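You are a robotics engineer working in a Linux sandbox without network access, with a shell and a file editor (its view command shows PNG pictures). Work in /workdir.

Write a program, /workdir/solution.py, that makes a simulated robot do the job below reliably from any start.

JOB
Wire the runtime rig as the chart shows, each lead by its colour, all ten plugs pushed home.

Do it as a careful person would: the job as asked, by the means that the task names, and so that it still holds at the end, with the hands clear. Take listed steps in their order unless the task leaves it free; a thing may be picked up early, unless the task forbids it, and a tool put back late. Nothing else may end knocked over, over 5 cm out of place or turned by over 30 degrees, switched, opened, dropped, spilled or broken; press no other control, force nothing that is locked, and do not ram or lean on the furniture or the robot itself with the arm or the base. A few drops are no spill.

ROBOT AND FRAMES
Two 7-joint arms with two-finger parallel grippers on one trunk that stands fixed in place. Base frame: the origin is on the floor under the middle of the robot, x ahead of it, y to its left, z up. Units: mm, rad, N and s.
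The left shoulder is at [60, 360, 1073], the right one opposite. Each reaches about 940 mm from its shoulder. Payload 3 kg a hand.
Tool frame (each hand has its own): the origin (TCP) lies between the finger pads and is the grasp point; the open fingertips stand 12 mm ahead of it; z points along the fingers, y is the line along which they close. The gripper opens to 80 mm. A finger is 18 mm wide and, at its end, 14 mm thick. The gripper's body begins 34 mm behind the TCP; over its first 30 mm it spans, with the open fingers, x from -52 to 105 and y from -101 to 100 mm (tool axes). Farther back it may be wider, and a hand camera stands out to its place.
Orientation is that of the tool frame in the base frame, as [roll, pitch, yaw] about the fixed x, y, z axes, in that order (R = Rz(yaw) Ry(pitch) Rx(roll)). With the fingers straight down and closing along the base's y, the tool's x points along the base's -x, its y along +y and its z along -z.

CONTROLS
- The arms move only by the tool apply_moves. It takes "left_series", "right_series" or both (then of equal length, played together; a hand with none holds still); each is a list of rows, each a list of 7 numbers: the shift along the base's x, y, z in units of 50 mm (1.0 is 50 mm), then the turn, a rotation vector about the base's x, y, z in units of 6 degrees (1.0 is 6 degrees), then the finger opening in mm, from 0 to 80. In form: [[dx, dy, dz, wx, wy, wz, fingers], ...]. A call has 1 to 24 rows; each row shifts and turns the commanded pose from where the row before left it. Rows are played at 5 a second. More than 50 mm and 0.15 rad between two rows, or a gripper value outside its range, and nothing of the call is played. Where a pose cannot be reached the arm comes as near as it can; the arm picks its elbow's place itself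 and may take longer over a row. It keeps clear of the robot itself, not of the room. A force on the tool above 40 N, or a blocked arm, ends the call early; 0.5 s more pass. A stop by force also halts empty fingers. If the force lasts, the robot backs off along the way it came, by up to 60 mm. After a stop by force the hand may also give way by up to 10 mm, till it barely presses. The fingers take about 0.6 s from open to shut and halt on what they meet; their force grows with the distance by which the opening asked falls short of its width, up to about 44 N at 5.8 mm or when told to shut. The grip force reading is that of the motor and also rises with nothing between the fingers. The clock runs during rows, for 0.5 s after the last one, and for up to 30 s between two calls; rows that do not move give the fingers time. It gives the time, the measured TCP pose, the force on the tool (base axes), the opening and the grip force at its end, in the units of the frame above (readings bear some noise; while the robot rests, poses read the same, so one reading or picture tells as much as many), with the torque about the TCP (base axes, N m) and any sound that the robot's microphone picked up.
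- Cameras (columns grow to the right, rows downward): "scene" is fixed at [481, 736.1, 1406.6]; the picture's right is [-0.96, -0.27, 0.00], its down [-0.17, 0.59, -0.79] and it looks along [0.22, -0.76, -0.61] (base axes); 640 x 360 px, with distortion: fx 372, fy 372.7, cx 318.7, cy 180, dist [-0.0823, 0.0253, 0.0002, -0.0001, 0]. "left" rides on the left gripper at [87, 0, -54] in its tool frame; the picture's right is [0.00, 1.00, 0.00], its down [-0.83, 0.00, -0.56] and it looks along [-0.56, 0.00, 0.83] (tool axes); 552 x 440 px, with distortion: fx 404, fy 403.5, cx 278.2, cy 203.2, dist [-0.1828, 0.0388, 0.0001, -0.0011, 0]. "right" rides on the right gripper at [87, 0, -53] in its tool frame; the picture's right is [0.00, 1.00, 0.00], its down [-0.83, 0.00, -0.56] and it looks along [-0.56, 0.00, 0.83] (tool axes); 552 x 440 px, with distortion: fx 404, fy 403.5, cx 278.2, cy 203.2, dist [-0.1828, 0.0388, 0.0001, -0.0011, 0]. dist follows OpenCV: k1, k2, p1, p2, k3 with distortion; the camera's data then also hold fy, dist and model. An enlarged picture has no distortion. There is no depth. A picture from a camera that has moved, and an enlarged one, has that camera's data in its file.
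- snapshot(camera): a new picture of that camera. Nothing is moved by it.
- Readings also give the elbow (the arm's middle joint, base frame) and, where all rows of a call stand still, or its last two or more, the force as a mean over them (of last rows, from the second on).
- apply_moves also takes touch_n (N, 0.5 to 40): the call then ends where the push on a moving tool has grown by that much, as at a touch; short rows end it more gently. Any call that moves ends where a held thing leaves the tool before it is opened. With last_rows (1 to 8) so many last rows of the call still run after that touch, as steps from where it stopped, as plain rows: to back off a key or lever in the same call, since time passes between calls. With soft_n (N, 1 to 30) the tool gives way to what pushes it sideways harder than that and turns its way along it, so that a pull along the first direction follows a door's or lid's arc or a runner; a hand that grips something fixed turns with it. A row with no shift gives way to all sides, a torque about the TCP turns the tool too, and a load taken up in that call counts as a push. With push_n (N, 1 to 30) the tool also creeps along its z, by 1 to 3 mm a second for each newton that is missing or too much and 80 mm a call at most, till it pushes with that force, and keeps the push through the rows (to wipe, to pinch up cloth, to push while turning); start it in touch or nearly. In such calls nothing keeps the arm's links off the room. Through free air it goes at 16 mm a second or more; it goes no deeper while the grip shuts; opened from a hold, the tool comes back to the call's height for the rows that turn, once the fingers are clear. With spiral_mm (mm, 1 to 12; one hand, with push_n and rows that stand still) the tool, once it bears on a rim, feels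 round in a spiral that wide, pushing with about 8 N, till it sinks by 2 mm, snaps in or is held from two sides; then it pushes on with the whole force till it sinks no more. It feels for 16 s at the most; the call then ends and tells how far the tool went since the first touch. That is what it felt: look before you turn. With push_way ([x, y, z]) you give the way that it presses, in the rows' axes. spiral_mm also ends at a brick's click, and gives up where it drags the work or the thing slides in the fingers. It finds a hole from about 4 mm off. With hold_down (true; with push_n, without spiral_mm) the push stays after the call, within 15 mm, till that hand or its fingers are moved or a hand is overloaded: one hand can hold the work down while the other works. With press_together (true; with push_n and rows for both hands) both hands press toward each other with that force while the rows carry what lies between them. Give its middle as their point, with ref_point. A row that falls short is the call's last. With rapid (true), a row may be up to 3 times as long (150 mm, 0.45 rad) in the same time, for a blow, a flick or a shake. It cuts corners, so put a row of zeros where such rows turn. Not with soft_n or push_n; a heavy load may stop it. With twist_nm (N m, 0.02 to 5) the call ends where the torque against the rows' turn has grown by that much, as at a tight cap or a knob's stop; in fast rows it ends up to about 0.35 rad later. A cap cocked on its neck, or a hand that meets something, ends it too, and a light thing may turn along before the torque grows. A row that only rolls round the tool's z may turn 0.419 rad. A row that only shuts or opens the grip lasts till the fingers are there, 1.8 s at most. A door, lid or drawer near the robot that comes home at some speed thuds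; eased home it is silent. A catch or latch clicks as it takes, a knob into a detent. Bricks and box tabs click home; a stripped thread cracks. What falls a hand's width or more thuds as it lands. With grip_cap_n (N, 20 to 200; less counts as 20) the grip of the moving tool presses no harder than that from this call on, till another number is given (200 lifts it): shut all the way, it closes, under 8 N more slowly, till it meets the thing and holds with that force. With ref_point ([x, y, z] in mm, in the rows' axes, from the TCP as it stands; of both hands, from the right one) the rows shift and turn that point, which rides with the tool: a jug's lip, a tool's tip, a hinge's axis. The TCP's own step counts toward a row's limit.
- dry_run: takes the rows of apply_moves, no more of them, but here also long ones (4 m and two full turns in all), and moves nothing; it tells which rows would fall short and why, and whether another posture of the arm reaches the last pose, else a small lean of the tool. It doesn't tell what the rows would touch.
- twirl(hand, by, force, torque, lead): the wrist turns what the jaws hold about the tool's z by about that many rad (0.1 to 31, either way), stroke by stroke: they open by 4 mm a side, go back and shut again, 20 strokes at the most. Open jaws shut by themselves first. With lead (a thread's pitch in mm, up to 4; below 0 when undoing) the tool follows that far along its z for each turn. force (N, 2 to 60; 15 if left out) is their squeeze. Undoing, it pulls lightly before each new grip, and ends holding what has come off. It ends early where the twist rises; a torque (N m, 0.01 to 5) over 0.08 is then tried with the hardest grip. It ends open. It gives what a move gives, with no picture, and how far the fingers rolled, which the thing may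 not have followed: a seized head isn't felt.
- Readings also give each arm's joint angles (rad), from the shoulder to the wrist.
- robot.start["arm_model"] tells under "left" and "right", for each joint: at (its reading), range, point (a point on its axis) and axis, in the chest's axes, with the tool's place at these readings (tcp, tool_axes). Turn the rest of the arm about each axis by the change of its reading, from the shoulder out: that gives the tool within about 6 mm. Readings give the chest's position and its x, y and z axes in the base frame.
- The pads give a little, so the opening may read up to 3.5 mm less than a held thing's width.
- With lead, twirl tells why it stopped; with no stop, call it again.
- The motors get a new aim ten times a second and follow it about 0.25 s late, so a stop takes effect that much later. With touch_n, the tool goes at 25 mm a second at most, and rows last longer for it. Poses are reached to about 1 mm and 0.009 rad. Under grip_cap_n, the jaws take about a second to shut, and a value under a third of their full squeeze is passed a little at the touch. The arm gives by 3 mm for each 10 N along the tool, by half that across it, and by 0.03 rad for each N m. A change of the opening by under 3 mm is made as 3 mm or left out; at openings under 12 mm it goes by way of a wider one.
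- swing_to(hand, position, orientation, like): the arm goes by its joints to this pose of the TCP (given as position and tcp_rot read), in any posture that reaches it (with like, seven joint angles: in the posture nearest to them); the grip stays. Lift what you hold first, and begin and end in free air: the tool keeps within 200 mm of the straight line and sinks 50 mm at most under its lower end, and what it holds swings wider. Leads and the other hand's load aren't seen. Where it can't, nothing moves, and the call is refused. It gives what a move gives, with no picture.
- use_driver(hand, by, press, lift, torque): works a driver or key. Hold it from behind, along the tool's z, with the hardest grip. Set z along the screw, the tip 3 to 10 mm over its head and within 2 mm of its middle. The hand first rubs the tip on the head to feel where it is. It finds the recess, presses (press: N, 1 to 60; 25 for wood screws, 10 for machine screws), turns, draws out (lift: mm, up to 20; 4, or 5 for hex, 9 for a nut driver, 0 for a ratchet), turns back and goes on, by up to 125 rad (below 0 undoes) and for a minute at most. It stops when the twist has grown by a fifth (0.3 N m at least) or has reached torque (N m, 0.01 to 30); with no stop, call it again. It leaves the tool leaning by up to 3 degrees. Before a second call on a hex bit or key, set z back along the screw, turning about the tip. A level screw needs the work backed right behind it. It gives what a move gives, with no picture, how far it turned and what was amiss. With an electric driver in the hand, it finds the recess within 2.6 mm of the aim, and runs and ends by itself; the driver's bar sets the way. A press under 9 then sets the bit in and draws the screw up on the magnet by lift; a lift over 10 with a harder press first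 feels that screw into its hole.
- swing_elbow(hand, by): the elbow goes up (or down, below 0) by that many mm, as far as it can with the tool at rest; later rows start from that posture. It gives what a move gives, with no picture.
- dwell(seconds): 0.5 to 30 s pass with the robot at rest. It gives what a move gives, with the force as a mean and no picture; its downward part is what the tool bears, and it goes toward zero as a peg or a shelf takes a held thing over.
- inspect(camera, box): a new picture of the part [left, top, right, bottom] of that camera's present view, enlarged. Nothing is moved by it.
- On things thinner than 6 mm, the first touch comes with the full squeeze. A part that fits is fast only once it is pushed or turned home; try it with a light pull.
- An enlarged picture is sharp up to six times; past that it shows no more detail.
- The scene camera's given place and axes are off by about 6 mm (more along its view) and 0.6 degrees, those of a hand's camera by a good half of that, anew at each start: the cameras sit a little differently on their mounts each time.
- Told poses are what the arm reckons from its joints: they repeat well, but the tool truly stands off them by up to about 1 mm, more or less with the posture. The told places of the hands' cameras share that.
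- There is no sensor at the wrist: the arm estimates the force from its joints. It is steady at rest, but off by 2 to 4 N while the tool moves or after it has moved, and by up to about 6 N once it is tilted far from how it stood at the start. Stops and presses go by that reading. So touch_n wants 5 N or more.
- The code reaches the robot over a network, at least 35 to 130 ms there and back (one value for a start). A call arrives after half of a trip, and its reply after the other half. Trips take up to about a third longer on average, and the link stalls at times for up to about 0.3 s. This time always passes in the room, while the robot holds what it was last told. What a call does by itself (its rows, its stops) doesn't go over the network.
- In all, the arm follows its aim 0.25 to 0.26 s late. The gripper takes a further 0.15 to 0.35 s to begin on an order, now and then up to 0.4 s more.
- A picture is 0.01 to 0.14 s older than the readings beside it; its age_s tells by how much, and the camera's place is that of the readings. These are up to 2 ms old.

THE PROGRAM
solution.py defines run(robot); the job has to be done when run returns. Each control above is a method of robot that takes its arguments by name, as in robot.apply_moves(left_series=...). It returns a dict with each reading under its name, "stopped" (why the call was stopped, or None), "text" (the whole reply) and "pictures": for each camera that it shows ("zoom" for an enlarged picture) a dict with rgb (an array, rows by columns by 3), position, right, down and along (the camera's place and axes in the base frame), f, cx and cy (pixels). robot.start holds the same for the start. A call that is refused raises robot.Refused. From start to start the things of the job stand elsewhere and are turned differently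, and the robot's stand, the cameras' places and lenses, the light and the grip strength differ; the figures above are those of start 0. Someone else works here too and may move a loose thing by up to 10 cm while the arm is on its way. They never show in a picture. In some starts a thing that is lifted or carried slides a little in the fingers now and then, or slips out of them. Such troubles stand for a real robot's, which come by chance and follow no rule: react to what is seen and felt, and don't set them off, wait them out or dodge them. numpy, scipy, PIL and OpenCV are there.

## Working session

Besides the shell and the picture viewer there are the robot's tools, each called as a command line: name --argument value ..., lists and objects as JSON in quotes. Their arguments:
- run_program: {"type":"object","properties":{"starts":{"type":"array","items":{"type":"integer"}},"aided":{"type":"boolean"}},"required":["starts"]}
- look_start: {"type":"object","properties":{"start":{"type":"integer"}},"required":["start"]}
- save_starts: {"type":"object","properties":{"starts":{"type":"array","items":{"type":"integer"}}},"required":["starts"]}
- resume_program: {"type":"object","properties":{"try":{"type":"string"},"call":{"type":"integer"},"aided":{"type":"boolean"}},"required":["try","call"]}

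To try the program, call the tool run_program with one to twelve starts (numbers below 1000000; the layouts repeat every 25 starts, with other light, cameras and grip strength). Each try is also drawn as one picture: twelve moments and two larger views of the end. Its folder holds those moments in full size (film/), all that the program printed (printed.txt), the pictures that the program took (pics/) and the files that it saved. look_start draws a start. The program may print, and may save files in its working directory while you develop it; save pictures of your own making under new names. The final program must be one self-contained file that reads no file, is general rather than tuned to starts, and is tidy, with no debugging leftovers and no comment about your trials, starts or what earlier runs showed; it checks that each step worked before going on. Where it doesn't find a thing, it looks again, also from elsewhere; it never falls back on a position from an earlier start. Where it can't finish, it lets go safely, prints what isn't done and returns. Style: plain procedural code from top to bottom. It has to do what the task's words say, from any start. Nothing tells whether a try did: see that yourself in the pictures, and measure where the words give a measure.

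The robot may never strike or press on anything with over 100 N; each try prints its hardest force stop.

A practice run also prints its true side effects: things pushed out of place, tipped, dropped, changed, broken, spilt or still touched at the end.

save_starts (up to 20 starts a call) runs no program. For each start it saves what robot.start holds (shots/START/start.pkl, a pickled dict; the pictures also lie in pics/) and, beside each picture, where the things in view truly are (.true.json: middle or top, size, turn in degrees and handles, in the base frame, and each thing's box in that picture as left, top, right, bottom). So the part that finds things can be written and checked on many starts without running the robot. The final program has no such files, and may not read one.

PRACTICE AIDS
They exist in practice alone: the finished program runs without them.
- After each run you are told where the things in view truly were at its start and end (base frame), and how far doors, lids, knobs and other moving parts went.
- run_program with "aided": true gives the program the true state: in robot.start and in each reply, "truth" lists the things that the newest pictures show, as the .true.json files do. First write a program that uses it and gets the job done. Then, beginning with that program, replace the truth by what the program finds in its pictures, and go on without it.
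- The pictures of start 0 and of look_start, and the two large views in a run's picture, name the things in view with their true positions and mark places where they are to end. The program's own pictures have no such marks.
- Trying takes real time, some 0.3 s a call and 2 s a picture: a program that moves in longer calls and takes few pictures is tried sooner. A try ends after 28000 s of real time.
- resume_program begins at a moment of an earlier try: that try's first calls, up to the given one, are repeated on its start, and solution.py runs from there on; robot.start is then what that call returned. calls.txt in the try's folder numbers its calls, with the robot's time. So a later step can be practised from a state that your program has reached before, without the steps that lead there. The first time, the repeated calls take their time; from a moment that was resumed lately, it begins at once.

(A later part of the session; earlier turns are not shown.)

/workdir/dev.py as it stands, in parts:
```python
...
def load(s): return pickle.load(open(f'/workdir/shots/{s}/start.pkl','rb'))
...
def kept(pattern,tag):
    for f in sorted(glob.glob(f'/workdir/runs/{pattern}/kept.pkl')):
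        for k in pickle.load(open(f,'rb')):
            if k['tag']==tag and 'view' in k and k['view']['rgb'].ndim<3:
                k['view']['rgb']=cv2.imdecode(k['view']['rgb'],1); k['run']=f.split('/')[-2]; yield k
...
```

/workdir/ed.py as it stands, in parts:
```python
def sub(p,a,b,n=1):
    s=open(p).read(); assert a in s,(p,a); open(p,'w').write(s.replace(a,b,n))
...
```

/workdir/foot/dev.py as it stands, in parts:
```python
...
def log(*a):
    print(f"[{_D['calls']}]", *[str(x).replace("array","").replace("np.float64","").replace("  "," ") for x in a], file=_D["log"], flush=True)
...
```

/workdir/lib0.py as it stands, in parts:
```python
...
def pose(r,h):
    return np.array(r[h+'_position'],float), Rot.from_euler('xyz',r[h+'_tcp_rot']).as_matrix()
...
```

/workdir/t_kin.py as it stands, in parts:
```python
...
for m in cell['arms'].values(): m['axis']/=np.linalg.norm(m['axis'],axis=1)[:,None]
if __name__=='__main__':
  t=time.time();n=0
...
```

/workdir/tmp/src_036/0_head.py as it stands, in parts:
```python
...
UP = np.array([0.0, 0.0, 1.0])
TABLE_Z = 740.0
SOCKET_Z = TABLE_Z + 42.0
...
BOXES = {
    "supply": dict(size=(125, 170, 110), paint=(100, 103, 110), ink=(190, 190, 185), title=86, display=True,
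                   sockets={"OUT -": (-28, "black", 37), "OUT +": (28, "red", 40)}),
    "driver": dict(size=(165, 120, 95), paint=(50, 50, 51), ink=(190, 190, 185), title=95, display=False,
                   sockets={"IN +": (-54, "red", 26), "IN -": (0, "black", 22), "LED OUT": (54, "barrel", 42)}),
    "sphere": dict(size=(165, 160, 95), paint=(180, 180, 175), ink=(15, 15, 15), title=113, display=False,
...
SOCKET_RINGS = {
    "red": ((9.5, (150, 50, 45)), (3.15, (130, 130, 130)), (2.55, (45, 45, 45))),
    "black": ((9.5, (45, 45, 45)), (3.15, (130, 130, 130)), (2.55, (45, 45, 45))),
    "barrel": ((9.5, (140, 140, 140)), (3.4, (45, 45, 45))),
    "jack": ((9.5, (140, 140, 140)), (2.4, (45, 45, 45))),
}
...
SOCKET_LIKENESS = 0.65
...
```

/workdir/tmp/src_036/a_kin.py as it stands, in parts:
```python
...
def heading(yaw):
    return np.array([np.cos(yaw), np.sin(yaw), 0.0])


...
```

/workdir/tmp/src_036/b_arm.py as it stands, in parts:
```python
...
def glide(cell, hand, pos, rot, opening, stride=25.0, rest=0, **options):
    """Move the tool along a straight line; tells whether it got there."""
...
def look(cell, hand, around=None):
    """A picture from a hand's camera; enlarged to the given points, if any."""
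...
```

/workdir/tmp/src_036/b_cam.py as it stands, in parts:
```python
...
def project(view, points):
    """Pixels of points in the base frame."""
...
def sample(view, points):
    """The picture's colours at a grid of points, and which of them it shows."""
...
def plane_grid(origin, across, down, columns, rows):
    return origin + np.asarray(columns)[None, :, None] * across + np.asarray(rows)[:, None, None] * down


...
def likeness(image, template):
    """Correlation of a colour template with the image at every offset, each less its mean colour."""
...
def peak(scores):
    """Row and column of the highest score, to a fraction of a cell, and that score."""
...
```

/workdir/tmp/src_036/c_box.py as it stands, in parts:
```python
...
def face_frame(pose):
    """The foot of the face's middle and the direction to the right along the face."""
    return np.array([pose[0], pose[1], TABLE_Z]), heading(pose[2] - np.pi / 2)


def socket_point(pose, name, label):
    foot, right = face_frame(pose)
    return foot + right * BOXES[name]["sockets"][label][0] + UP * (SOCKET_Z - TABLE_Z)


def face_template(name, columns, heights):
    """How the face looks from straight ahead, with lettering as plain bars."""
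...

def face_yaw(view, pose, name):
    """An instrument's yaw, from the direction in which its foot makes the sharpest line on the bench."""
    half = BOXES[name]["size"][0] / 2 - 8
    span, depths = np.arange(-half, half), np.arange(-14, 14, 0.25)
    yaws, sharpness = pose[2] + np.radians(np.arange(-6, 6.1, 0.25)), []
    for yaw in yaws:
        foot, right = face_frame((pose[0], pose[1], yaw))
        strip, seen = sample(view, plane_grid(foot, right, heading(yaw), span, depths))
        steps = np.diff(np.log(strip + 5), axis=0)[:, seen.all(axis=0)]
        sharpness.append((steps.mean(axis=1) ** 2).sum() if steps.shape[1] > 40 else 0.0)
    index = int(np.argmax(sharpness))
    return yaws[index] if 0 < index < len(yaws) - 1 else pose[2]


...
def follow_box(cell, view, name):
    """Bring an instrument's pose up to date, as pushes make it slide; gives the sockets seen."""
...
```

```bash
cd /workdir && ls runs | sed 's/_start.*//' | sort | uniq -c | tail -14; cat > t61.py <<'EOF'
# socket scores over kept views for several variants
import sys; from dev import *
def variants(view,pose,name,label,reach=18):
    place, kind, _ = BOXES[name]["sockets"][label]
    disc_shows = np.linalg.norm(np.subtract(SOCKET_RINGS[kind][0][1], BOXES[name]["paint"])) > 30
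    out=[]
    for half,mode in ((11.0 if disc_shows else 6.0,'raw'),(6.0,'raw'),(11.0 if disc_shows else 6.0,'hp'),(6.0,'hp')):
        step, rise = 0.25, 5.0
        span, columns, rows = [np.arange(-half - more, half + more + step / 2, step) for more in (0, reach, rise)]
        def prep(im,s):
            im=cv2.GaussianBlur(im,(0,0),s)
            if mode=='raw': return im
            im=np.log(im+10); return im-cv2.GaussianBlur(im,(0,0),12)
        template = prep(face_template(name, place + span, SOCKET_Z - TABLE_Z - span), 1.5)
        right = face_frame(pose)[1]
        best, point = 0, np.zeros(3)
        for depth in np.arange(-reach, reach + 0.1, 3.0):
            middle = socket_point(pose, name, label) + heading(pose[2]) * depth
            patch, seen = sample(view, plane_grid(middle, right, -UP, columns, rows))
            scores = likeness(prep(patch,1.0), template)
            row, column, score = peak(scores)
            i, j = int(row), int(column)
            if score > best and 0 < i < scores.shape[0] - 1 and 0 < j < scores.shape[1] - 1 and seen[i:i + len(span), j:j + len(span)].all():
                ray = middle + right * (column * step - reach) - UP * (row * step - rise) - view["origin"]
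                best, point = score, view["origin"] + ray * (SOCKET_Z - view["origin"][2]) / ray[2]
        out.append((best,point))
    return out
if __name__=='__main__':
    R=[]
    for pat in sys.argv[2:]:
        for k in kept(pat,'socket'):
            name,label=k['socket']; pose=k['cell']['boxes'][name]
            o=variants(k['view'],pose,name,label)
            R.append((k['run'],k['call'],k['socket'],[x[0] for x in o],[x[1] for x in o],socket_point(pose,name,label)))
    pickle.dump(R,open(sys.argv[1],'wb'))
EOF
(time python3 t61.py tmp/s1.pkl '036*' '032*' '031*') 2>&1 | grep real & (time python3 t61.py tmp/s2.pkl '030*' '028*' '027*') 2>&1 | grep real; wait
cat > t62.py <<'EOF'
from dev import *
R=pickle.load(open('tmp/s1.pkl','rb'))+pickle.load(open('tmp/s2.pkl','rb'))
print(len(R))
for s in sorted(set(r[2] for r in R)):
    S=np.array([r[3] for r in R if r[2]==s]); print(s,len(S),'min',S.min(0),'p5',np.percentile(S,5,axis=0),'med',np.median(S,0))
for r in R:
    d=[np.linalg.norm(p-r[4][int(np.argmax(r[3]))]) for p in r[4]]
    if min(r[3])<0.66 or max(d)>1.5: print(r[0],r[1],r[2],np.array(r[3]),np.array(d))
EOF
python3 t62.py | head -90
```

```text
      2 023
     12 024
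      1 025
      1 026
     12 027
     12 028
      1 029
     12 030
      4 031
     12 032
      1 033
      1 034
      1 035
     12 036
real	0m58.234s
real	1m10.312s
660
('driver', 'IN +') 64 min [0.91 0.87 0.86 0.87] p5 [0.94 0.95 0.87 0.9 ] med [0.96 0.96 0.89 0.92]
('driver', 'IN -') 64 min [0.85 0.85 0.87 0.87] p5 [0.89 0.89 0.91 0.91] med [0.93 0.93 0.95 0.95]
('driver', 'LED OUT') 65 min [0.31 0.79 0.34 0.88] p5 [0.95 0.97 0.9  0.94] med [0.97 0.99 0.93 0.96]
('logger', 'CH 1') 64 min [0.79 0.86 0.72 0.91] p5 [0.81 0.88 0.82 0.92] med [0.94 0.98 0.88 0.96]
('logger', 'CH 2') 64 min [0.87 0.92 0.85 0.92] p5 [0.92 0.97 0.86 0.94] med [0.95 0.98 0.89 0.96]
('sphere', 'LED') 64 min [0.78 0.98 0.88 0.96] p5 [0.96 0.98 0.92 0.97] med [0.97 0.99 0.95 0.98]
('sphere', 'LUX') 83 min [0.52 0.62 0.39 0.6 ] p5 [0.55 0.73 0.72 0.92] med [0.94 0.98 0.91 0.97]
('sphere', 'TEMP') 64 min [0.5  0.62 0.85 0.6 ] p5 [0.89 0.97 0.89 0.96] med [0.96 0.98 0.94 0.98]
('supply', 'OUT +') 64 min [0.8  0.86 0.86 0.9 ] p5 [0.92 0.95 0.87 0.91] med [0.94 0.96 0.89 0.94]
('supply', 'OUT -') 64 min [0.9  0.83 0.86 0.83] p5 [0.94 0.9  0.87 0.86] med [0.95 0.94 0.9  0.91]
036_start310 432 ('sphere', 'LUX') [0.63 0.84 0.86 0.96] [0.85 0.29 0.1  0.  ]
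036_start310 461 ('sphere', 'LUX') [0.61 0.83 0.86 0.96] [0.82 0.3  0.1  0.  ]
036_start310 498 ('sphere', 'LUX') [0.59 0.84 0.79 0.95] [0.82 0.27 0.11 0.  ]
036_start310 536 ('sphere', 'LUX') [0.53 0.71 0.72 0.92] [13.9  0.3  0.1  0. ]
036_start310 608 ('sphere', 'LUX') [0.61 0.83 0.86 0.96] [0.85 0.29 0.1  0.  ]
036_start310 674 ('sphere', 'LUX') [0.56 0.77 0.79 0.95] [0.94 0.3  0.11 0.  ]
036_start310 741 ('sphere', 'LUX') [0.52 0.71 0.72 0.92] [1.14 0.29 0.12 0.  ]
036_start310 805 ('sphere', 'LUX') [0.56 0.73 0.83 0.95] [0.91 0.29 0.1  0.  ]
036_start310 886 ('sphere', 'LUX') [0.57 0.78 0.81 0.95] [0.89 0.33 0.11 0.  ]
036_start310 948 ('sphere', 'LUX') [0.63 0.86 0.86 0.97] [0.8  0.26 0.09 0.  ]
036_start310 988 ('sphere', 'LUX') [0.53 0.74 0.69 0.89] [0.98 0.46 0.12 0.  ]
036_start310 1146 ('sphere', 'LUX') [0.57 0.81 0.78 0.94] [0.98 0.34 0.12 0.  ]
036_start310 1190 ('sphere', 'LUX') [0.59 0.84 0.68 0.87] [0.68 0.13 0.09 0.  ]
036_start310 1289 ('sphere', 'LUX') [0.59 0.84 0.7  0.88] [0.7  0.11 0.09 0.  ]
036_start310 1408 ('sphere', 'LUX') [0.57 0.78 0.79 0.95] [0.94 0.32 0.11 0.  ]
032_start263 331 ('sphere', 'TEMP') [0.5  0.62 0.85 0.6 ] [17.29 17.4   0.    8.89]
032_start270 448 ('sphere', 'LUX') [0.53 0.62 0.39 0.6 ] [26.21  0.   17.92 19.84]
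030_start237 334 ('sphere', 'LUX') [0.65 0.8  0.86 0.94] [0.04 0.04 0.06 0.  ]
030_start245 482 ('sphere', 'LUX') [0.55 0.72 0.85 0.93] [0.03 0.05 0.07 0.  ]
028_start232 226 ('driver', 'LED OUT') [0.31 0.79 0.34 0.88] [14.91  0.03 16.18  0.  ]
```

```bash
cd /workdir && python3 km2.py 3 0.9 032_start263 331:socket 032_start270 448:socket 028_start232 226:socket; cat > t63.py <<'EOF'
import sys; from dev import *; from t61 import variants
S=[]
for pat in sys.argv[1:]:
    for k in kept(pat,'final'):
        name=k['name']; pose=k['cell']['boxes'][name]
        for label in BOXES[name]['sockets']:
            if (name,label) in k['cell']['plugged']:
                o=variants(k['view'],pose,name,label,9); S.append(((name,label),[x[0] for x in o]))
for s in sorted(set(r[0] for r in S)):
    A=np.array([r[1] for r in S if r[0]==s]); print(s,len(A),'max',A.max(0),'med',np.median(A,0))
EOF
python3 t63.py '036*' '032*'; grep -n "find_socket\|sight_sockets\|follow_box\|SOCKET_LIK" src/*; cat src/e_survey.py
```

```text
('driver', 'IN +') 33 max [0.42 0.28 0.18 0.36] med [0.4  0.23 0.15 0.29]
('driver', 'IN -') 33 max [0.49 0.49 0.38 0.38] med [0.46 0.46 0.35 0.35]
('driver', 'LED OUT') 33 max [0.49 0.64 0.42 0.6 ] med [0.28 0.58 0.25 0.53]
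('logger', 'CH 1') 30 max [0.36 0.52 0.38 0.56] med [0.26 0.47 0.29 0.52]
('logger', 'CH 2') 33 max [0.71 0.66 0.55 0.64] med [0.54 0.47 0.45 0.55]
('sphere', 'LED') 33 max [0.64 0.6  0.35 0.58] med [0.57 0.52 0.3  0.49]
('sphere', 'LUX') 28 max [0.66 0.61 0.45 0.56] med [0.62 0.49 0.4  0.53]
('sphere', 'TEMP') 33 max [0.69 0.65 0.45 0.67] med [0.57 0.56 0.38 0.59]
('supply', 'OUT +') 34 max [0.58 0.26 0.33 0.32] med [0.54 0.19 0.27 0.28]
('supply', 'OUT -') 34 max [0.77 0.42 0.53 0.35] med [0.7  0.37 0.39 0.31]
src/0_head.py:70:SOCKET_LIKENESS = 0.65
src/c_box.py:94:def find_socket(view, pose, name, label, reach):
src/c_box.py:102:    best, point = SOCKET_LIKENESS, None
src/c_box.py:130:def sight_sockets(cell, view, name, reach):
src/c_box.py:133:    points = {label: find_socket(view, pose, name, label, reach) for label in BOXES[name]["sockets"]
src/c_box.py:138:def follow_box(cell, view, name):
src/c_box.py:140:    points = sight_sockets(cell, view, name, 18)
src/e_survey.py:39:                     for name in BOXES for label, point in sight_sockets(cell, view, name, reach).items()]
src/e_survey.py:101:    if unplugged and not follow_box(cell, view, name) and shows(view, middle):
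src/e_survey.py:105:            follow_box(cell, view, name)
src/g_insert.py:119:    point = follow_box(cell, view, name).get(label)
src/g_insert.py:156:            if find_socket(view, cell["boxes"][name], *socket, 9) is not None:
# ---------------------------------------------------------------- survey

def overview(cell, hand, y, nearer=0.0, tilt=TILT):
    """Bring a hand's camera high over the bench at y and take a picture."""
    face = min(cell["boxes"].values(), key=lambda pose: abs(pose[1] - y))
    camera = np.array([face[0] - 185 + nearer, max(y, cell["wall"] + 230), 1050])
    for ahead, yaw in ((0, 0.1 if hand == "left" else -0.1), (0, -0.3), (35, -0.1), (35, -0.3), (70, -0.1), (70, -0.3)):
        rot = grip_axes(yaw, tilt)
        pos = camera + (ahead, 0, 0) - rot @ CAMERA_MOUNT
        if reachable(cell, hand, rot, pos) and make_room(cell, hand) and travel(cell, hand, pos, rot):
            return look(cell, hand)
    return None


def panorama(cell, y, nearer):
    """Pictures of the bench at y: one toward the instruments, and one of what the fingers hide in that."""
    views = [overview(cell, nearer_hand(y), y, nearer, tilt) for tilt in (TILT, TILT - 0.35)]
    return [view for view in views if view is not None]


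def find_boxes(cell):
    """Look for each instrument from one place after another; gives the pictures taken."""
    views, axes = [], turn([0, 1, 0], -0.25) @ np.diag([-1.0, 1.0, -1.0])
    for hand, names in HANDS.items():
        side = 1 if hand == "left" else -1
        for x, y in ((500, 190), (560, 270), (560, 130), (460, 300), (620, 200)):
            missing = [name for name in names if name not in cell["boxes"]]
            if missing and glide(cell, hand, np.array([x, side * y - 25.0, 1030]), axes, 80, stride=40):
                views.append(look(cell, hand))
                cell["boxes"].update(find_faces(views[-1], missing))
    return views


def fit_cameras(cell, views):
    """Calibrate on the sockets in these pictures and the pads in the last ones; tells whether they fit well."""
    for reach in (18, 6):
        views = [corrected(view, cell["fix"][view["hand"]]) for view in views]
        sightings = [dict(view=view, name=name, label=label, pixel=project(view, point)) for view in views
                     for name in BOXES for label, point in sight_sockets(cell, view, name, reach).items()]
        if len(sightings) < 12:
            return False
        misfit = calibrate(cell, sightings + [pad for view in views[-4:] for pad in sight_pads(view)])
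    log("calibrated", len(sightings), round(misfit.max(), 2), {n: p * [1, 1, 57.3] for n, p in cell["boxes"].items()})  #D
    return np.median(misfit) < 1.5


def note_leads(cell, view):
    """Remember where along the bench a picture shows both plugs of a lead."""
    bench = bench_map(cell, corrected(view, cell["fix"][view["hand"]]))
    for colour in WIRING:
        if colour not in cell["last_seen"] and bench[colour].sum() > 1500:
            plugs = clearly_seen(find_plugs(bench, colour))
            if len(plugs) == 2:
                cell["last_seen"][colour] = np.mean([plug["pose"][1] for plug in plugs])


def survey(cell):
    """Find the four instruments, and how the hands' cameras really sit; tells whether that worked."""
    views = find_boxes(cell)
    if len(cell["boxes"]) < len(BOXES):
        return False
    cell["wall"] = np.mean([pose[1] for pose in cell["boxes"].values()]) - WALL_FROM_RIG
    for nearer in (25, 60):
        for hand in ("right", "left"):
            views += filter(None, [overview(cell, hand, cell["boxes"][name][1], nearer) for name in HANDS[hand]])
        if fit_cameras(cell, views):
            for view in views[-4:]:
                note_leads(cell, view)
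            return True
    return False


def open_sockets(cell, colour):
    return [socket for socket in WIRING[colour] if socket not in cell["plugged"]]


def socket_place(cell, socket):
    return socket_point(cell["boxes"][socket[0]], *socket)


def nearer_hand(y):
    return "left" if y > 0 else "right"


def relocate(cell, name, nearer):
    """Look at an instrument, if need be again from farther off, and bring its pose up to date; gives the picture."""
    y = cell["boxes"][name][1]
    for stand in (nearer, 15):
        view = overview(cell, nearer_hand(y), y, stand)
        if view is not None and follow_lettering(cell, view, name):
            return view
    if view is not None:
        cell["boxes"].update(find_faces(view, [name]))
    return view


def check_box(cell, view, name):
    """See that an instrument stands where it did, and look for it again if it does not."""
    middle = face_frame(cell["boxes"][name])[0] + UP * 75
    unplugged = any((name, label) not in cell["plugged"] for label in BOXES[name]["sockets"])
    if unplugged and not follow_box(cell, view, name) and shows(view, middle):
        log("BOX SEARCH", name, true_box(name))  #D
        view = relocate(cell, name, 60)
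        if view is not None:
            follow_box(cell, view, name)


def rig_yaw(cell):
    return float(np.median([pose[2] for pose in cell["boxes"].values()]))


def back_up(cell, name):
    """Ease an instrument back with two fingertips until the riser behind it holds it."""
    pose, yaw = cell["boxes"][name], rig_yaw(cell)
    hand, way, rot, opening = nearer_hand(pose[1]), heading(yaw), grip_axes(yaw), 60.0
    touch = face_frame(pose)[0] + UP * 62 - way * (15 + (opening / 2 + 14) * abs(np.tan(pose[2] - yaw)))
    if not make_room(cell, hand):
        return
    set_fingers(cell, hand, opening)
    if not travel(cell, hand, touch - way * 25, rot) or not glide(cell, hand, touch - way * 2, rot, opening, stride=6):
        return
    idle, force, slide = np.array(cell["now"][hand + "_force"]), 0.0, 0.0
    while force < 25 and slide < BOX_SLIDE and not cell["now"]["stopped"]:
        glide(cell, hand, cell["aim"][hand][0] + way * 1.6, rot, opening)
        force = (idle - cell["now"][hand + "_force"]) @ way
        slide = (tool_pose(cell, hand)[0] - face_frame(pose)[0]) @ way + 15
        log(f"   back {slide:.1f} F {force:.1f}")  #D
    glide(cell, hand, cell["aim"][hand][0] - way * 30, rot, opening, stride=10)
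    cell["boxes"][name] = np.r_[pose[:2] + way[:2] * max(slide, 0), yaw if slide > -2 else pose[2]]
    view = overview(cell, hand, pose[1], nearer=25)
    if view is not None:
        check_box(cell, view, name)
    log("BACKED", name, cell["boxes"][name] * [1, 1, 57.3], true_box(name))  #D


def steady_boxes(cell):
    """Back up the light instruments that stand out of line, as they would slide and turn under a plug."""
    def depth(name):
        return cell["boxes"][name][:2] @ heading(rig_yaw(cell))[:2]

    for name in sorted(("driver", "sphere", "logger"), key=depth) * 2:
        if depth(name) < max(map(depth, BOXES)) - 4:
            back_up(cell, name)


def misses_at(cell, place, reach):
    """How often a grasp within reach of this place has failed."""
    return sum(np.linalg.norm(miss["place"] - place[:2]) < reach for miss in cell["misses"])


def seek(cell, colour):
    """Look for a lead's loose plugs: where they were seen last, then along the whole bench."""
    wanted = len(open_sockets(cell, colour))
    first = cell["last_seen"].get(colour, np.mean([socket_place(cell, socket)[1] for socket in WIRING[colour]]))
    right_end, left_end = cell["boxes"]["logger"][1] - 60, cell["boxes"]["supply"][1] + 90
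    stands = ((0, 10), (90, 60), (-90, 60), (0, -40), (0, 110), (250, 0), (-250, 0), (420, 0), (-420, 0))
    plugs = []
    for count, (shift, nearer) in enumerate(stands):
        y = float(np.clip(first + shift, right_end, left_end))
        views = panorama(cell, y, nearer)
        if not views:
            continue
        for name, _ in open_sockets(cell, colour):
            check_box(cell, views[0], name)
        found = [dict(plug, likeness=plug["likeness"] - 0.04 * misses_at(cell, plug["pose"], 16))
                 for plug in find_plugs(bench_map(cell, *views), colour, wanted)]
        plugs = distinct(plugs + found)[:wanted]
        keep("seek", view=views[0], more=views[1:], colour=colour, cell=cell)  #D
        log("seek", colour, round(y), show(found), "true", true_plugs(colour))  #D
        clear = len(clearly_seen(plugs))
        if clear == wanted or (clear and count >= 2) or (plugs and count >= 4):
            break
    return plugs
```

View /workdir/tmp/a.png

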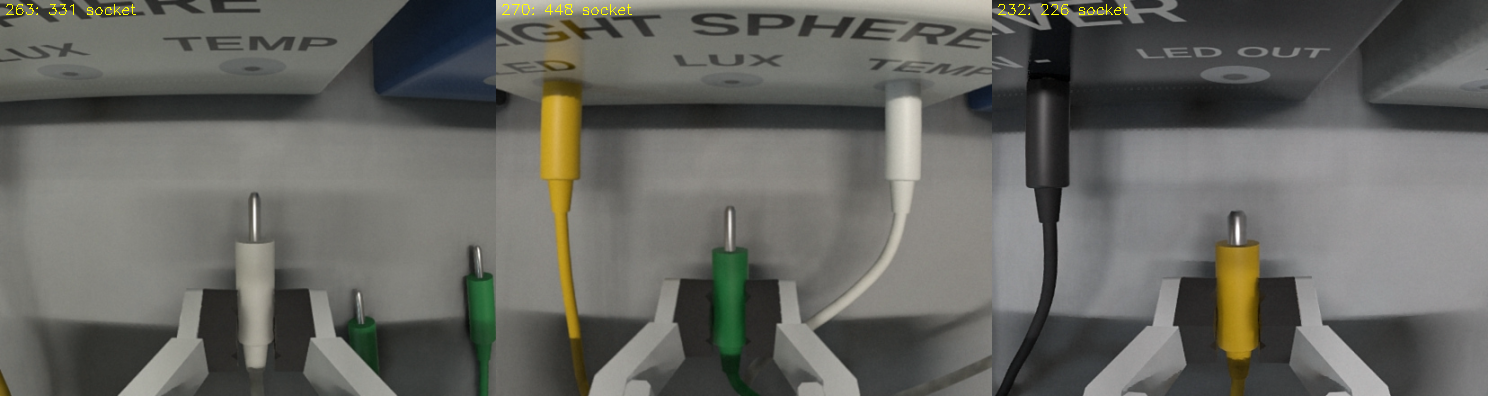

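```bash
cd /workdir && cat > t64.py <<'EOF'
import sys; from dev import *; from t61 import variants
S=[]
for pat in sys.argv[2:]:
    for n,k in enumerate(kept(pat,'seek')):
        if n%2: continue
        for name in BOXES:
            pose=k['cell']['boxes'][name]
            for label in BOXES[name]['sockets']:
                p=socket_point(pose,name,label)
                px=project(k['view'],p)
                if (name,label) not in k['cell']['plugged'] and 30<px[0]<520 and 15<px[1]<425:
                    o=variants(k['view'],pose,name,label,18); S.append((k['run'],k['call'],(name,label),[x[0] for x in o],[x[1] for x in o],p))
pickle.dump(S,open(sys.argv[1],'wb'))
EOF
python3 t64.py tmp/f1.pkl '036*' & python3 t64.py tmp/f2.pkl '032*' '030_start24*'; wait
cat > t65.py <<'EOF'
from dev import *
for files in (('s1','s2'),('f1','f2')):
    R=sum((pickle.load(open(f'tmp/{f}.pkl','rb')) for f in files),[])
    print(files,len(R))
    for s in sorted(set(r[2] for r in R)):
        Q=[r for r in R if r[2]==s]; S=np.array([r[3] for r in Q]); P=np.array([r[4] for r in Q])
        ok=S[:,0]>0.8
        d2=(P[ok,2]-P[ok,0])[:,:2]; d3=(P[ok,3]-P[ok,0])[:,:2]
        print(s,len(S),'p2',np.percentile(S,2,axis=0),'p10',np.percentile(S,10,axis=0),'hp11-raw',np.median(d2,0),np.percentile(abs(d2),98,axis=0),'hp6-raw',np.median(d3,0),np.percentile(abs(d3),98,axis=0))
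    for r in R:
        for v,t in ((0,.65),(2,.7),(3,.8)):
            if r[3][v]>t and np.linalg.norm(r[4][v]-r[5])>7 and files[0]=='f1': print('  far',r[0],r[1],r[2],v,np.array(r[3]),(r[4][v]-r[5])[:2])
EOF
python3 t65.py | head -70
```

```text
('s1', 's2') 660
('driver', 'IN +') 64 p2 [0.93 0.93 0.87 0.88] p10 [0.95 0.95 0.88 0.9 ] hp11-raw [-0.04 -0.01] [0.09 0.03] hp6-raw [-0.26 -0.  ] [0.28 0.03]
('driver', 'IN -') 64 p2 [0.85 0.85 0.87 0.87] p10 [0.9  0.9  0.91 0.91] hp11-raw [0.01 0.  ] [0.02 0.01] hp6-raw [0.01 0.  ] [0.02 0.01]
('driver', 'LED OUT') 65 p2 [0.94 0.97 0.89 0.94] p10 [0.95 0.98 0.91 0.94] hp11-raw [0.02 0.02] [0.05 0.05] hp6-raw [-0.28  0.09] [0.33 0.13]
('logger', 'CH 1') 64 p2 [0.8  0.88 0.78 0.91] p10 [0.83 0.9  0.83 0.93] hp11-raw [-0.03 -0.02] [0.18 0.08] hp6-raw [-0.32  0.03] [0.48 0.12]
('logger', 'CH 2') 64 p2 [0.9  0.95 0.86 0.93] p10 [0.93 0.97 0.87 0.94] hp11-raw [-0.03 -0.  ] [0.12 0.03] hp6-raw [-0.32  0.05] [0.41 0.09]
('sphere', 'LED') 64 p2 [0.94 0.98 0.92 0.97] p10 [0.96 0.98 0.93 0.97] hp11-raw [-0.05  0.01] [0.08 0.07] hp6-raw [-0.1   0.01] [0.13 0.07]
('sphere', 'LUX') 83 p2 [0.53 0.71 0.69 0.88] p10 [0.57 0.78 0.79 0.94] hp11-raw [-0.08  0.04] [0.12 0.12] hp6-raw [-0.14  0.05] [0.19 0.14]
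('sphere', 'TEMP') 64 p2 [0.87 0.96 0.87 0.95] p10 [0.91 0.97 0.9  0.97] hp11-raw [-0.08  0.03] [0.12 0.09] hp6-raw [-0.15  0.04] [0.2 0.1]
('supply', 'OUT +') 64 p2 [0.91 0.93 0.87 0.9 ] p10 [0.92 0.95 0.87 0.92] hp11-raw [-0.06  0.01] [0.14 0.04] hp6-raw [-0.28  0.04] [0.31 0.06]
('supply', 'OUT -') 64 p2 [0.92 0.88 0.87 0.85] p10 [0.94 0.9  0.88 0.87] hp11-raw [-0.07  0.02] [0.14 0.06] hp6-raw [-0.35  0.07] [0.41 0.12]
('f1', 'f2') 676
('driver', 'IN +') 16 p2 [0.91 0.84 0.78 0.72] p10 [0.92 0.85 0.78 0.75] hp11-raw [-0.12  0.03] [0.21 0.07] hp6-raw [-0.29  0.03] [0.37 0.14]
('driver', 'IN -') 33 p2 [0.64 0.64 0.63 0.63] p10 [0.71 0.71 0.67 0.67] hp11-raw [ 0.01 -0.  ] [0.03 0.02] hp6-raw [ 0.01 -0.  ] [0.03 0.02]
('driver', 'LED OUT') 70 p2 [0.95 0.95 0.88 0.9 ] p10 [0.95 0.95 0.9  0.9 ] hp11-raw [-0.04  0.02] [0.11 0.06] hp6-raw [-0.3   0.08] [0.35 0.19]
('logger', 'CH 1') 134 p2 [0.67 0.49 0.68 0.67] p10 [0.91 0.87 0.78 0.81] hp11-raw [-0.08  0.  ] [0.13 0.14] hp6-raw [-0.33  0.05] [0.44 0.2 ]
('logger', 'CH 2') 30 p2 [0.59 0.41 0.66 0.73] p10 [0.61 0.5  0.67 0.76] hp11-raw [-0.09  0.04] [0.15 0.12] hp6-raw [-0.32  0.07] [0.38 0.15]
('sphere', 'LED') 35 p2 [0.95 0.95 0.88 0.92] p10 [0.96 0.95 0.9  0.93] hp11-raw [-0.03 -0.02] [0.05 0.08] hp6-raw [-0.07 -0.02] [0.11 0.07]
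('sphere', 'LUX') 157 p2 [0.65 0.75 0.69 0.79] p10 [0.93 0.92 0.88 0.93] hp11-raw [-0.04  0.01] [0.09 0.18] hp6-raw [-0.1   0.03] [0.15 0.17]
('sphere', 'TEMP') 105 p2 [0.65 0.74 0.72 0.81] p10 [0.92 0.88 0.83 0.89] hp11-raw [-0.04 -0.03] [0.09 0.16] hp6-raw [-0.09 -0.02] [0.15 0.17]
('supply', 'OUT +') 32 p2 [0.86 0.79 0.81 0.75] p10 [0.91 0.86 0.83 0.79] hp11-raw [-0.1   0.01] [0.15 0.05] hp6-raw [-0.27  0.05] [0.36 0.09]
('supply', 'OUT -') 64 p2 [0.94 0.66 0.85 0.61] p10 [0.95 0.7  0.86 0.63] hp11-raw [-0.04  0.03] [0.09 0.11] hp6-raw [-0.32  0.07] [0.47 0.21]
  far 030_start241 494 ('sphere', 'LUX') 0 [0.66 0.79 0.72 0.82] [-7.19 -0.14]
  far 030_start241 494 ('sphere', 'LUX') 2 [0.66 0.79 0.72 0.82] [-7.1  -0.15]
  far 030_start241 494 ('sphere', 'LUX') 3 [0.66 0.79 0.72 0.82] [-7.18 -0.21]
  far 030_start241 494 ('sphere', 'TEMP') 0 [0.65 0.61 0.73 0.83] [7.18 0.11]
  far 030_start241 494 ('sphere', 'TEMP') 2 [0.65 0.61 0.73 0.83] [-7.18  0.24]
  far 030_start241 494 ('sphere', 'TEMP') 3 [0.65 0.61 0.73 0.83] [-7.25  0.28]
  far 030_start241 749 ('sphere', 'TEMP') 0 [0.66 0.76 0.72 0.81] [ 11.33 -13.29]
  far 030_start241 749 ('sphere', 'TEMP') 2 [0.66 0.76 0.72 0.81] [ 11.42 -13.54]
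  far 030_start241 749 ('sphere', 'TEMP') 3 [0.66 0.76 0.72 0.81] [ 11.36 -13.55]
  far 030_start241 862 ('sphere', 'TEMP') 2 [0.65 0.73 0.71 0.8 ] [-14.37   7.61]
  far 030_start241 862 ('sphere', 'TEMP') 3 [0.65 0.73 0.71 0.8 ] [-14.44   7.61]
```

```bash
cd /workdir && cat > e4.py <<'EOF'
from ed import *
s=open('src/c_box.py').read()
a=s.index('def find_socket('); b=s.index('def face_yaw(')
new='''def flattened(image, blur):
    """An image's fine pattern, without broad light and shade."""
    image = np.log(cv2.GaussianBlur(image, (0, 0), blur) + 10)
    return image - cv2.GaussianBlur(image, (0, 0), 12)


def match_socket(view, pose, name, label, reach, half):
    """Where, within reach of its place, a square of this half width round a socket fits best: (score, middle)."""
    step, rise = 0.25, 5.0
    span, columns, rows = [np.arange(-half - more, half + more + step / 2, step) for more in (0, reach, rise)]
    place, right = BOXES[name]["sockets"][label][0], face_frame(pose)[1]
    template = flattened(face_template(name, place + span, SOCKET_Z - TABLE_Z - span), 1.5)
    best, point = 0.0, None
    for depth in np.arange(-reach, reach + 0.1, 3.0):
        middle = socket_point(pose, name, label) + heading(pose[2]) * depth
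        patch, seen = sample(view, plane_grid(middle, right, -UP, columns, rows))
        scores = likeness(flattened(patch, 1.0), template)
        row, column, score = peak(scores)
        i, j = int(row), int(column)
        if score > best and 0 < i < scores.shape[0] - 1 and 0 < j < scores.shape[1] - 1 \\
                and seen[i:i + len(span), j:j + len(span)].all():
            ray = middle + right * (column * step - reach) - UP * (row * step - rise) - view["origin"]
            best, point = score, view["origin"] + ray * (SOCKET_Z - view["origin"][2]) / ray[2]
    return best, point


def find_socket(view, pose, name, label, reach):
    """An open socket's middle, found by its disc or else by its hole alone, or None."""
    kind = BOXES[name]["sockets"][label][1]
    disc_shows = np.linalg.norm(np.subtract(SOCKET_RINGS[kind][0][1], BOXES[name]["paint"])) > 30
    for half, least in ((11.0, SOCKET_LIKENESS), (6.0, HOLE_LIKENESS)) if disc_shows else ((6.0, SOCKET_LIKENESS),):
        score, point = match_socket(view, pose, name, label, reach, half)
        if score > least:
            return point
    return None


'''
open('src/c_box.py','w').write(s[:a]+new+s[b:])
sub('src/0_head.py','SOCKET_LIKENESS = 0.65\n','SOCKET_LIKENESS = 0.62\nHOLE_LIKENESS = 0.75\n')
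sub('src/g_insert.py','''    point = follow_box(cell, view, name).get(label)
''','''    point = follow_box(cell, view, name).get(label)
    if point is None and glide(cell, hand, before - heading(yaw) * 30, rot, 0, stride=10):
        log("SECOND LOOK")  #D
        point = follow_box(cell, look(cell, hand), name).get(label)
''')
EOF
python3 e4.py; ./rg.sh 036_start313 400 830 190 | grep -v "foreign\|  push\|down \|pad "
```

```text
[404] left [0.9, 2.2, 0.8]
[404] PLUGGED green (sphere, LUX) 498.2
[408] seek green -269 [[695.5, -291.3, -27.4, 83.1]] true []
[408] plan green (logger, CH 1) 0.0 [[695.5, -291.3, -27.4, 83.1]] None
[408] DRAG green [[695.5, -291.3, -27.4, 83.1]] {tilt: 0.0, back: 137.0, skew: 0.0, opening: 23.5, cost: 8.79, pull: [-44.0, 95.0], hand: right}
[415] shut 2.6 [1.4, 1.0, 5.0] 2.2
[416] dragged [-5.5 13.5 1.5] True
[420] MISS
[425] seek green -291 [[706.9, -299.1, -24.9, 55.8]] true []
[429] seek green -201 [[709.0, -300.2, -26.6, 59.2]] true []
[433] seek green -342 [] true []
[437] seek green -291 [[707.0, -298.8, -24.4, 57.8]] true []
[441] seek green -291 [[704.8, -297.9, -26.0, 52.0]] true []
[441] plan green (logger, CH 1) 0.0 [[709.0, -300.2, -26.6, 59.2]] None
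[441] DRAG green [[709.0, -300.2, -26.6, 59.2]] {tilt: 0.77, back: 62.0, skew: 0.35, opening: 30.76, cost: 56.74, pull: [-42.0, 68.0], hand: right}
[446] SWEEP [((5.515749741698044), 16), ((5.612963899475551), 12), ((6.391808677440593), 20)]
[452] not near [-0.7 0.9 13.3] [2.2, 3.0, 0.1] None
[454] MISS
[458] seek green -300 [] true []
[462] seek green -210 [[708.2, -303.0, -27.9, 59.4]] true []
[466] seek green -342 [] true []
[470] seek green -300 [] true []
[475] seek green -300 [] true []
[475] plan green (logger, CH 1) 0.0 [[708.2, -303.0, -27.9, 59.4]] {tilt: 0.77, back: 23.0, skew: 0.35, opening: 39.76, cost: 46.43, roll: 0.0, hand: right}
[475] DRAG green [[708.2, -303.0, -27.9, 59.4]] {tilt: 0.38, back: 92.0, skew: 0.0, opening: 17.5, cost: 11.27, pull: [-33.0, 50.0], hand: right}
[483] shut 0.0 [2.5, -0.9, 5.9] 2.4
[485] MISS
[490] seek green -303 [] true []
[494] seek green -213 [[707.1, -305.0, -26.7, 63.1]] true []
[494] plan green (logger, CH 1) 0.0 [[707.1, -305.0, -26.7, 63.1]] {tilt: 0.77, back: 20.0, skew: 0.17, opening: 35.84, cost: 45.57, roll: 0.0, hand: right}
[494] DRAG green [[707.1, -305.0, -26.7, 63.1]] {tilt: 0.38, back: 77.0, skew: 0.0, opening: 17.5, cost: 20.42, pull: [-42.0, 68.0], hand: right}
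[501] shut 0.0 [1.5, -0.6, 7.4] 2.4
[503] MISS
[508] seek green -305 [] true []
[512] seek green -215 [[705.8, -305.9, -30.2, 56.3]] true []
[516] seek green -342 [] true []
[520] seek green -305 [] true []
[525] seek green -305 [] true []
[525] plan green (logger, CH 1) 0.0 [[705.8, -305.9, -30.2, 56.3]] {tilt: 0.77, back: 20.0, skew: 0.17, opening: 35.84, cost: 46.16, roll: 0.0, hand: right}
[530] close [[695.3, -296.4, -23.2, -3.4]] true []
[530] replan None
[530] MISS
[535] seek green -306 [] true []
[539] seek green -216 [[706.1, -306.1, -30.4, 51.5]] true []
[543] seek green -342 [] true []
[547] seek green -306 [] true []
[552] seek green -306 [] true []
[552] plan green (logger, CH 1) 0.0 [[706.1, -306.1, -30.4, 51.5]] {tilt: 0.66, back: 20.0, skew: 0.17, opening: 35.84, cost: 52.06, roll: 0.0, hand: right}
[558] close [[685.7, -298.7, -38.4, -1.7]] true []
[558] replan None
[558] MISS
[563] seek green -306 [] true []
[567] seek green -216 [[705.9, -305.9, -30.2, 48.4]] true []
[571] seek green -342 [] true []
[575] seek green -306 [] true []
[580] seek green -306 [] true []
[580] plan green (logger, CH 1) 0.0 [[705.9, -305.9, -30.2, 48.4]] {tilt: 0.77, back: 20.0, skew: 0.17, opening: 35.84, cost: 59.52, roll: 0.0, hand: right}
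[585] close [[696.1, -296.5, -22.4, -9.5]] true []
[585] replan None
[585] MISS
[590] seek green -306 [] true []
[594] seek green -216 [[705.3, -305.7, -30.3, 43.9]] true []
[598] seek green -342 [] true []
[602] seek green -306 [] true []
[607] seek green -306 [[590.1, -199.2, -108.6, 52.8]] true []
[607] plan green (logger, CH 1) 0.0 [[590.1, -199.2, -108.6, 52.8]] {tilt: 0.77, back: 20.0, skew: 0.56, opening: 36.72, cost: 51.67, roll: 0.0, hand: right}
[607] SHIFT green [[590.1, -199.2, -108.6, 52.8]] {tilt: 0.0, back: 36.0, skew: 2.79, opening: 30.76, cost: 17.04, hand: right, aim: [629.0, -222.0, 753.0]}
[610] close [[588.5, -216.6, -105.0, 53.9], [588.5, -216.5, -105.0, 53.9]] true []
[610] replan None
[610] MISS
[614] seek green -199 [[708.9, -308.2, -29.7, 47.4]] true []
[618] seek green -109 [] true []
[622] seek green -289 [] true []
[626] seek green -199 [] true []
[630] seek green -199 [[707.0, -306.8, -30.8, 44.5]] true []
[630] plan green (logger, CH 1) 0.0 [[708.9, -308.2, -29.7, 47.4]] {tilt: 0.66, back: 23.0, skew: 0.17, opening: 35.84, cost: 67.01, roll: 0.0, hand: right}
[634] close [[687.6, -300.4, -39.7, -10.2]] true []
[634] replan None
[634] MISS
[637] lettering logger [ 740. -282.2  0.2] 0.83 []
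[637] seated (logger, CH 2) 0.93 0.6 0.9
[639] lettering sphere [ 740.8 -117.3  0.1] 0.83 []
[639] seated (sphere, LED) 0.74 -0.0 0.0
[639] seated (sphere, TEMP) 0.9 0.9 -0.4
[639] seated (sphere, LUX) 0.86 0.9 -0.4
[642] lettering driver [740.8 68.7  0.4] 0.79 []
[642] seated (driver, IN +) 0.84 2.3 -1.3
[642] seated (driver, IN -) 0.92 1.7 -0.6
[642] seated (driver, LED OUT) 0.74 -0.6 -1.2
[644] lettering supply [740.5 233.2 -0. ] 0.81 []
[644] seated (supply, OUT +) 0.78 0.6 0.0
[644] seated (supply, OUT -) 0.92 1.1 -0.3
[653] seek green -308 [] true []
[657] seek green -218 [[704.8, -305.3, -30.3, 37.0]] true []
[661] seek green -342 [] true []
[665] seek green -308 [] true []
[670] seek green -308 [[590.4, -198.6, -109.2, 52.7]] true []
[670] plan green (logger, CH 1) 0.0 [[590.4, -198.6, -109.2, 52.7]] {tilt: 0.77, back: 23.0, skew: 0.56, opening: 36.72, cost: 51.41, roll: 0.0, hand: right}
[670] SHIFT green [[590.4, -198.6, -109.2, 52.7]] {tilt: 0.0, back: 36.0, skew: -0.35, opening: 30.76, cost: 21.94, hand: right, aim: [604.0, -326.0, 753.0]}
[673] close [[596.4, -230.6, -79.8, 36.9]] true []
[673] replan None
[673] MISS
[677] seek green -199 [] true []
[681] seek green -109 [] true []
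[685] seek green -289 [] true []
[689] seek green -199 [] true []
[693] seek green -199 [] true []
[698] seek green 51 [] true []
[703] seek green -342 [] true []
[708] seek green 221 [] true []
[713] seek green -342 [] true []
[715] lettering logger [ 740.3 -281.2  0.2] 0.82 []
[715] seated (logger, CH 2) 0.93 -0.0 -0.1
[717] lettering sphere [ 740.9 -116.7  0.1] 0.83 []
[717] seated (sphere, LED) 0.74 0.0 -0.3
[717] seated (sphere, TEMP) 0.89 0.8 -0.8
[717] seated (sphere, LUX) 0.86 1.1 -0.8
[720] lettering driver [740.7 68.4  0.5] 0.78 []
[720] seated (driver, IN +) 0.86 2.2 -0.9
[720] seated (driver, IN -) 0.92 1.8 -0.2
[720] seated (driver, LED OUT) 0.75 -0.3 -0.8
[722] lettering supply [740.7 234.  -0.1] 0.8 []
[722] seated (supply, OUT +) 0.79 0.6 -0.9
[722] seated (supply, OUT -) 0.92 1.1 -1.2
[731] seek green -199 [[708.6, -308.1, -29.9, 43.4]] true []
[735] seek green -109 [] true []
[739] seek green -289 [] true []
[743] seek green -199 [] true []
[747] seek green -199 [] true []
[747] plan green (logger, CH 1) 0.0 [[708.6, -308.1, -29.9, 43.4]] {tilt: 0.77, back: 23.0, skew: 0.35, opening: 30.76, cost: 74.09, roll: 0.0, hand: right}
[751] close [[692.0, -303.6, -39.8, -16.0]] true []
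[751] replan None
[751] MISS
[756] seek green -308 [] true []
[760] seek green -218 [[705.4, -305.8, -30.4, 33.4]] true []
[764] seek green -342 [] true []
[768] seek green -308 [] true []
[773] seek green -308 [[589.9, -199.7, -108.3, 52.4]] true []
[773] plan green (logger, CH 1) 0.0 [[589.9, -199.7, -108.3, 52.4]] {tilt: 0.77, back: 23.0, skew: 0.56, opening: 36.72, cost: 50.92, roll: 0.0, hand: right}
[773] DRAG green [[589.9, -199.7, -108.3, 52.4]] {tilt: 0.38, back: 107.0, skew: 2.79, opening: 24.76, cost: 27.82, pull: [15.0, 37.0], hand: right}
[782] shut 0.0 [1.4, 0.5, 5.7] 2.1
[784] MISS
[788] seek green -200 [[710.5, -304.6, -42.3, 39.9]] true []
[792] seek green -110 [] true []
[796] seek green -290 [] true []
[800] seek green -200 [] true []
[804] seek green -200 [[709.2, -303.4, -43.3, 37.5]] true []
[804] plan green (logger, CH 1) 0.0 [[710.5, -304.6, -42.3, 39.9]] {tilt: 0.77, back: 26.0, skew: 0.56, opening: 45.72, cost: 86.22, roll: 0.0, hand: right}
[804] DRAG green [[710.5, -304.6, -42.3, 39.9]] {tilt: 0.77, back: 92.0, skew: 0.35, opening: 30.76, cost: 15.82, pull: [-28.0, 53.0], hand: right}
[811] shut 0.7 [0.8, 2.3, 1.4] 0.1
[812] dragged [-28.4 52.9  6.5] 
[815] MISS
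[819] seek green -305 [[699.2, -243.8, -26.9, 85.1]] true []
[819] plan green (logger, CH 1) 0.0 [[699.2, -243.8, -26.9, 85.1]] {tilt: 0.77, back: 26.0, skew: 0.35, opening: 30.76, cost: 4.8, roll: 0.0, hand: right}
[822] close [[698.7, -243.9, -27.4, 92.2], [698.7, -243.9, -27.4, 92.2]] true []
[822] replan {tilt: 0.77, back: 23.0, skew: 0.35, opening: 24.76, cost: 5.85, roll: 0.0, hand: right}
[827] shut 9.6 [0.8, 2.0, 1.6] 0.5
[827] DRAW 2.0
```

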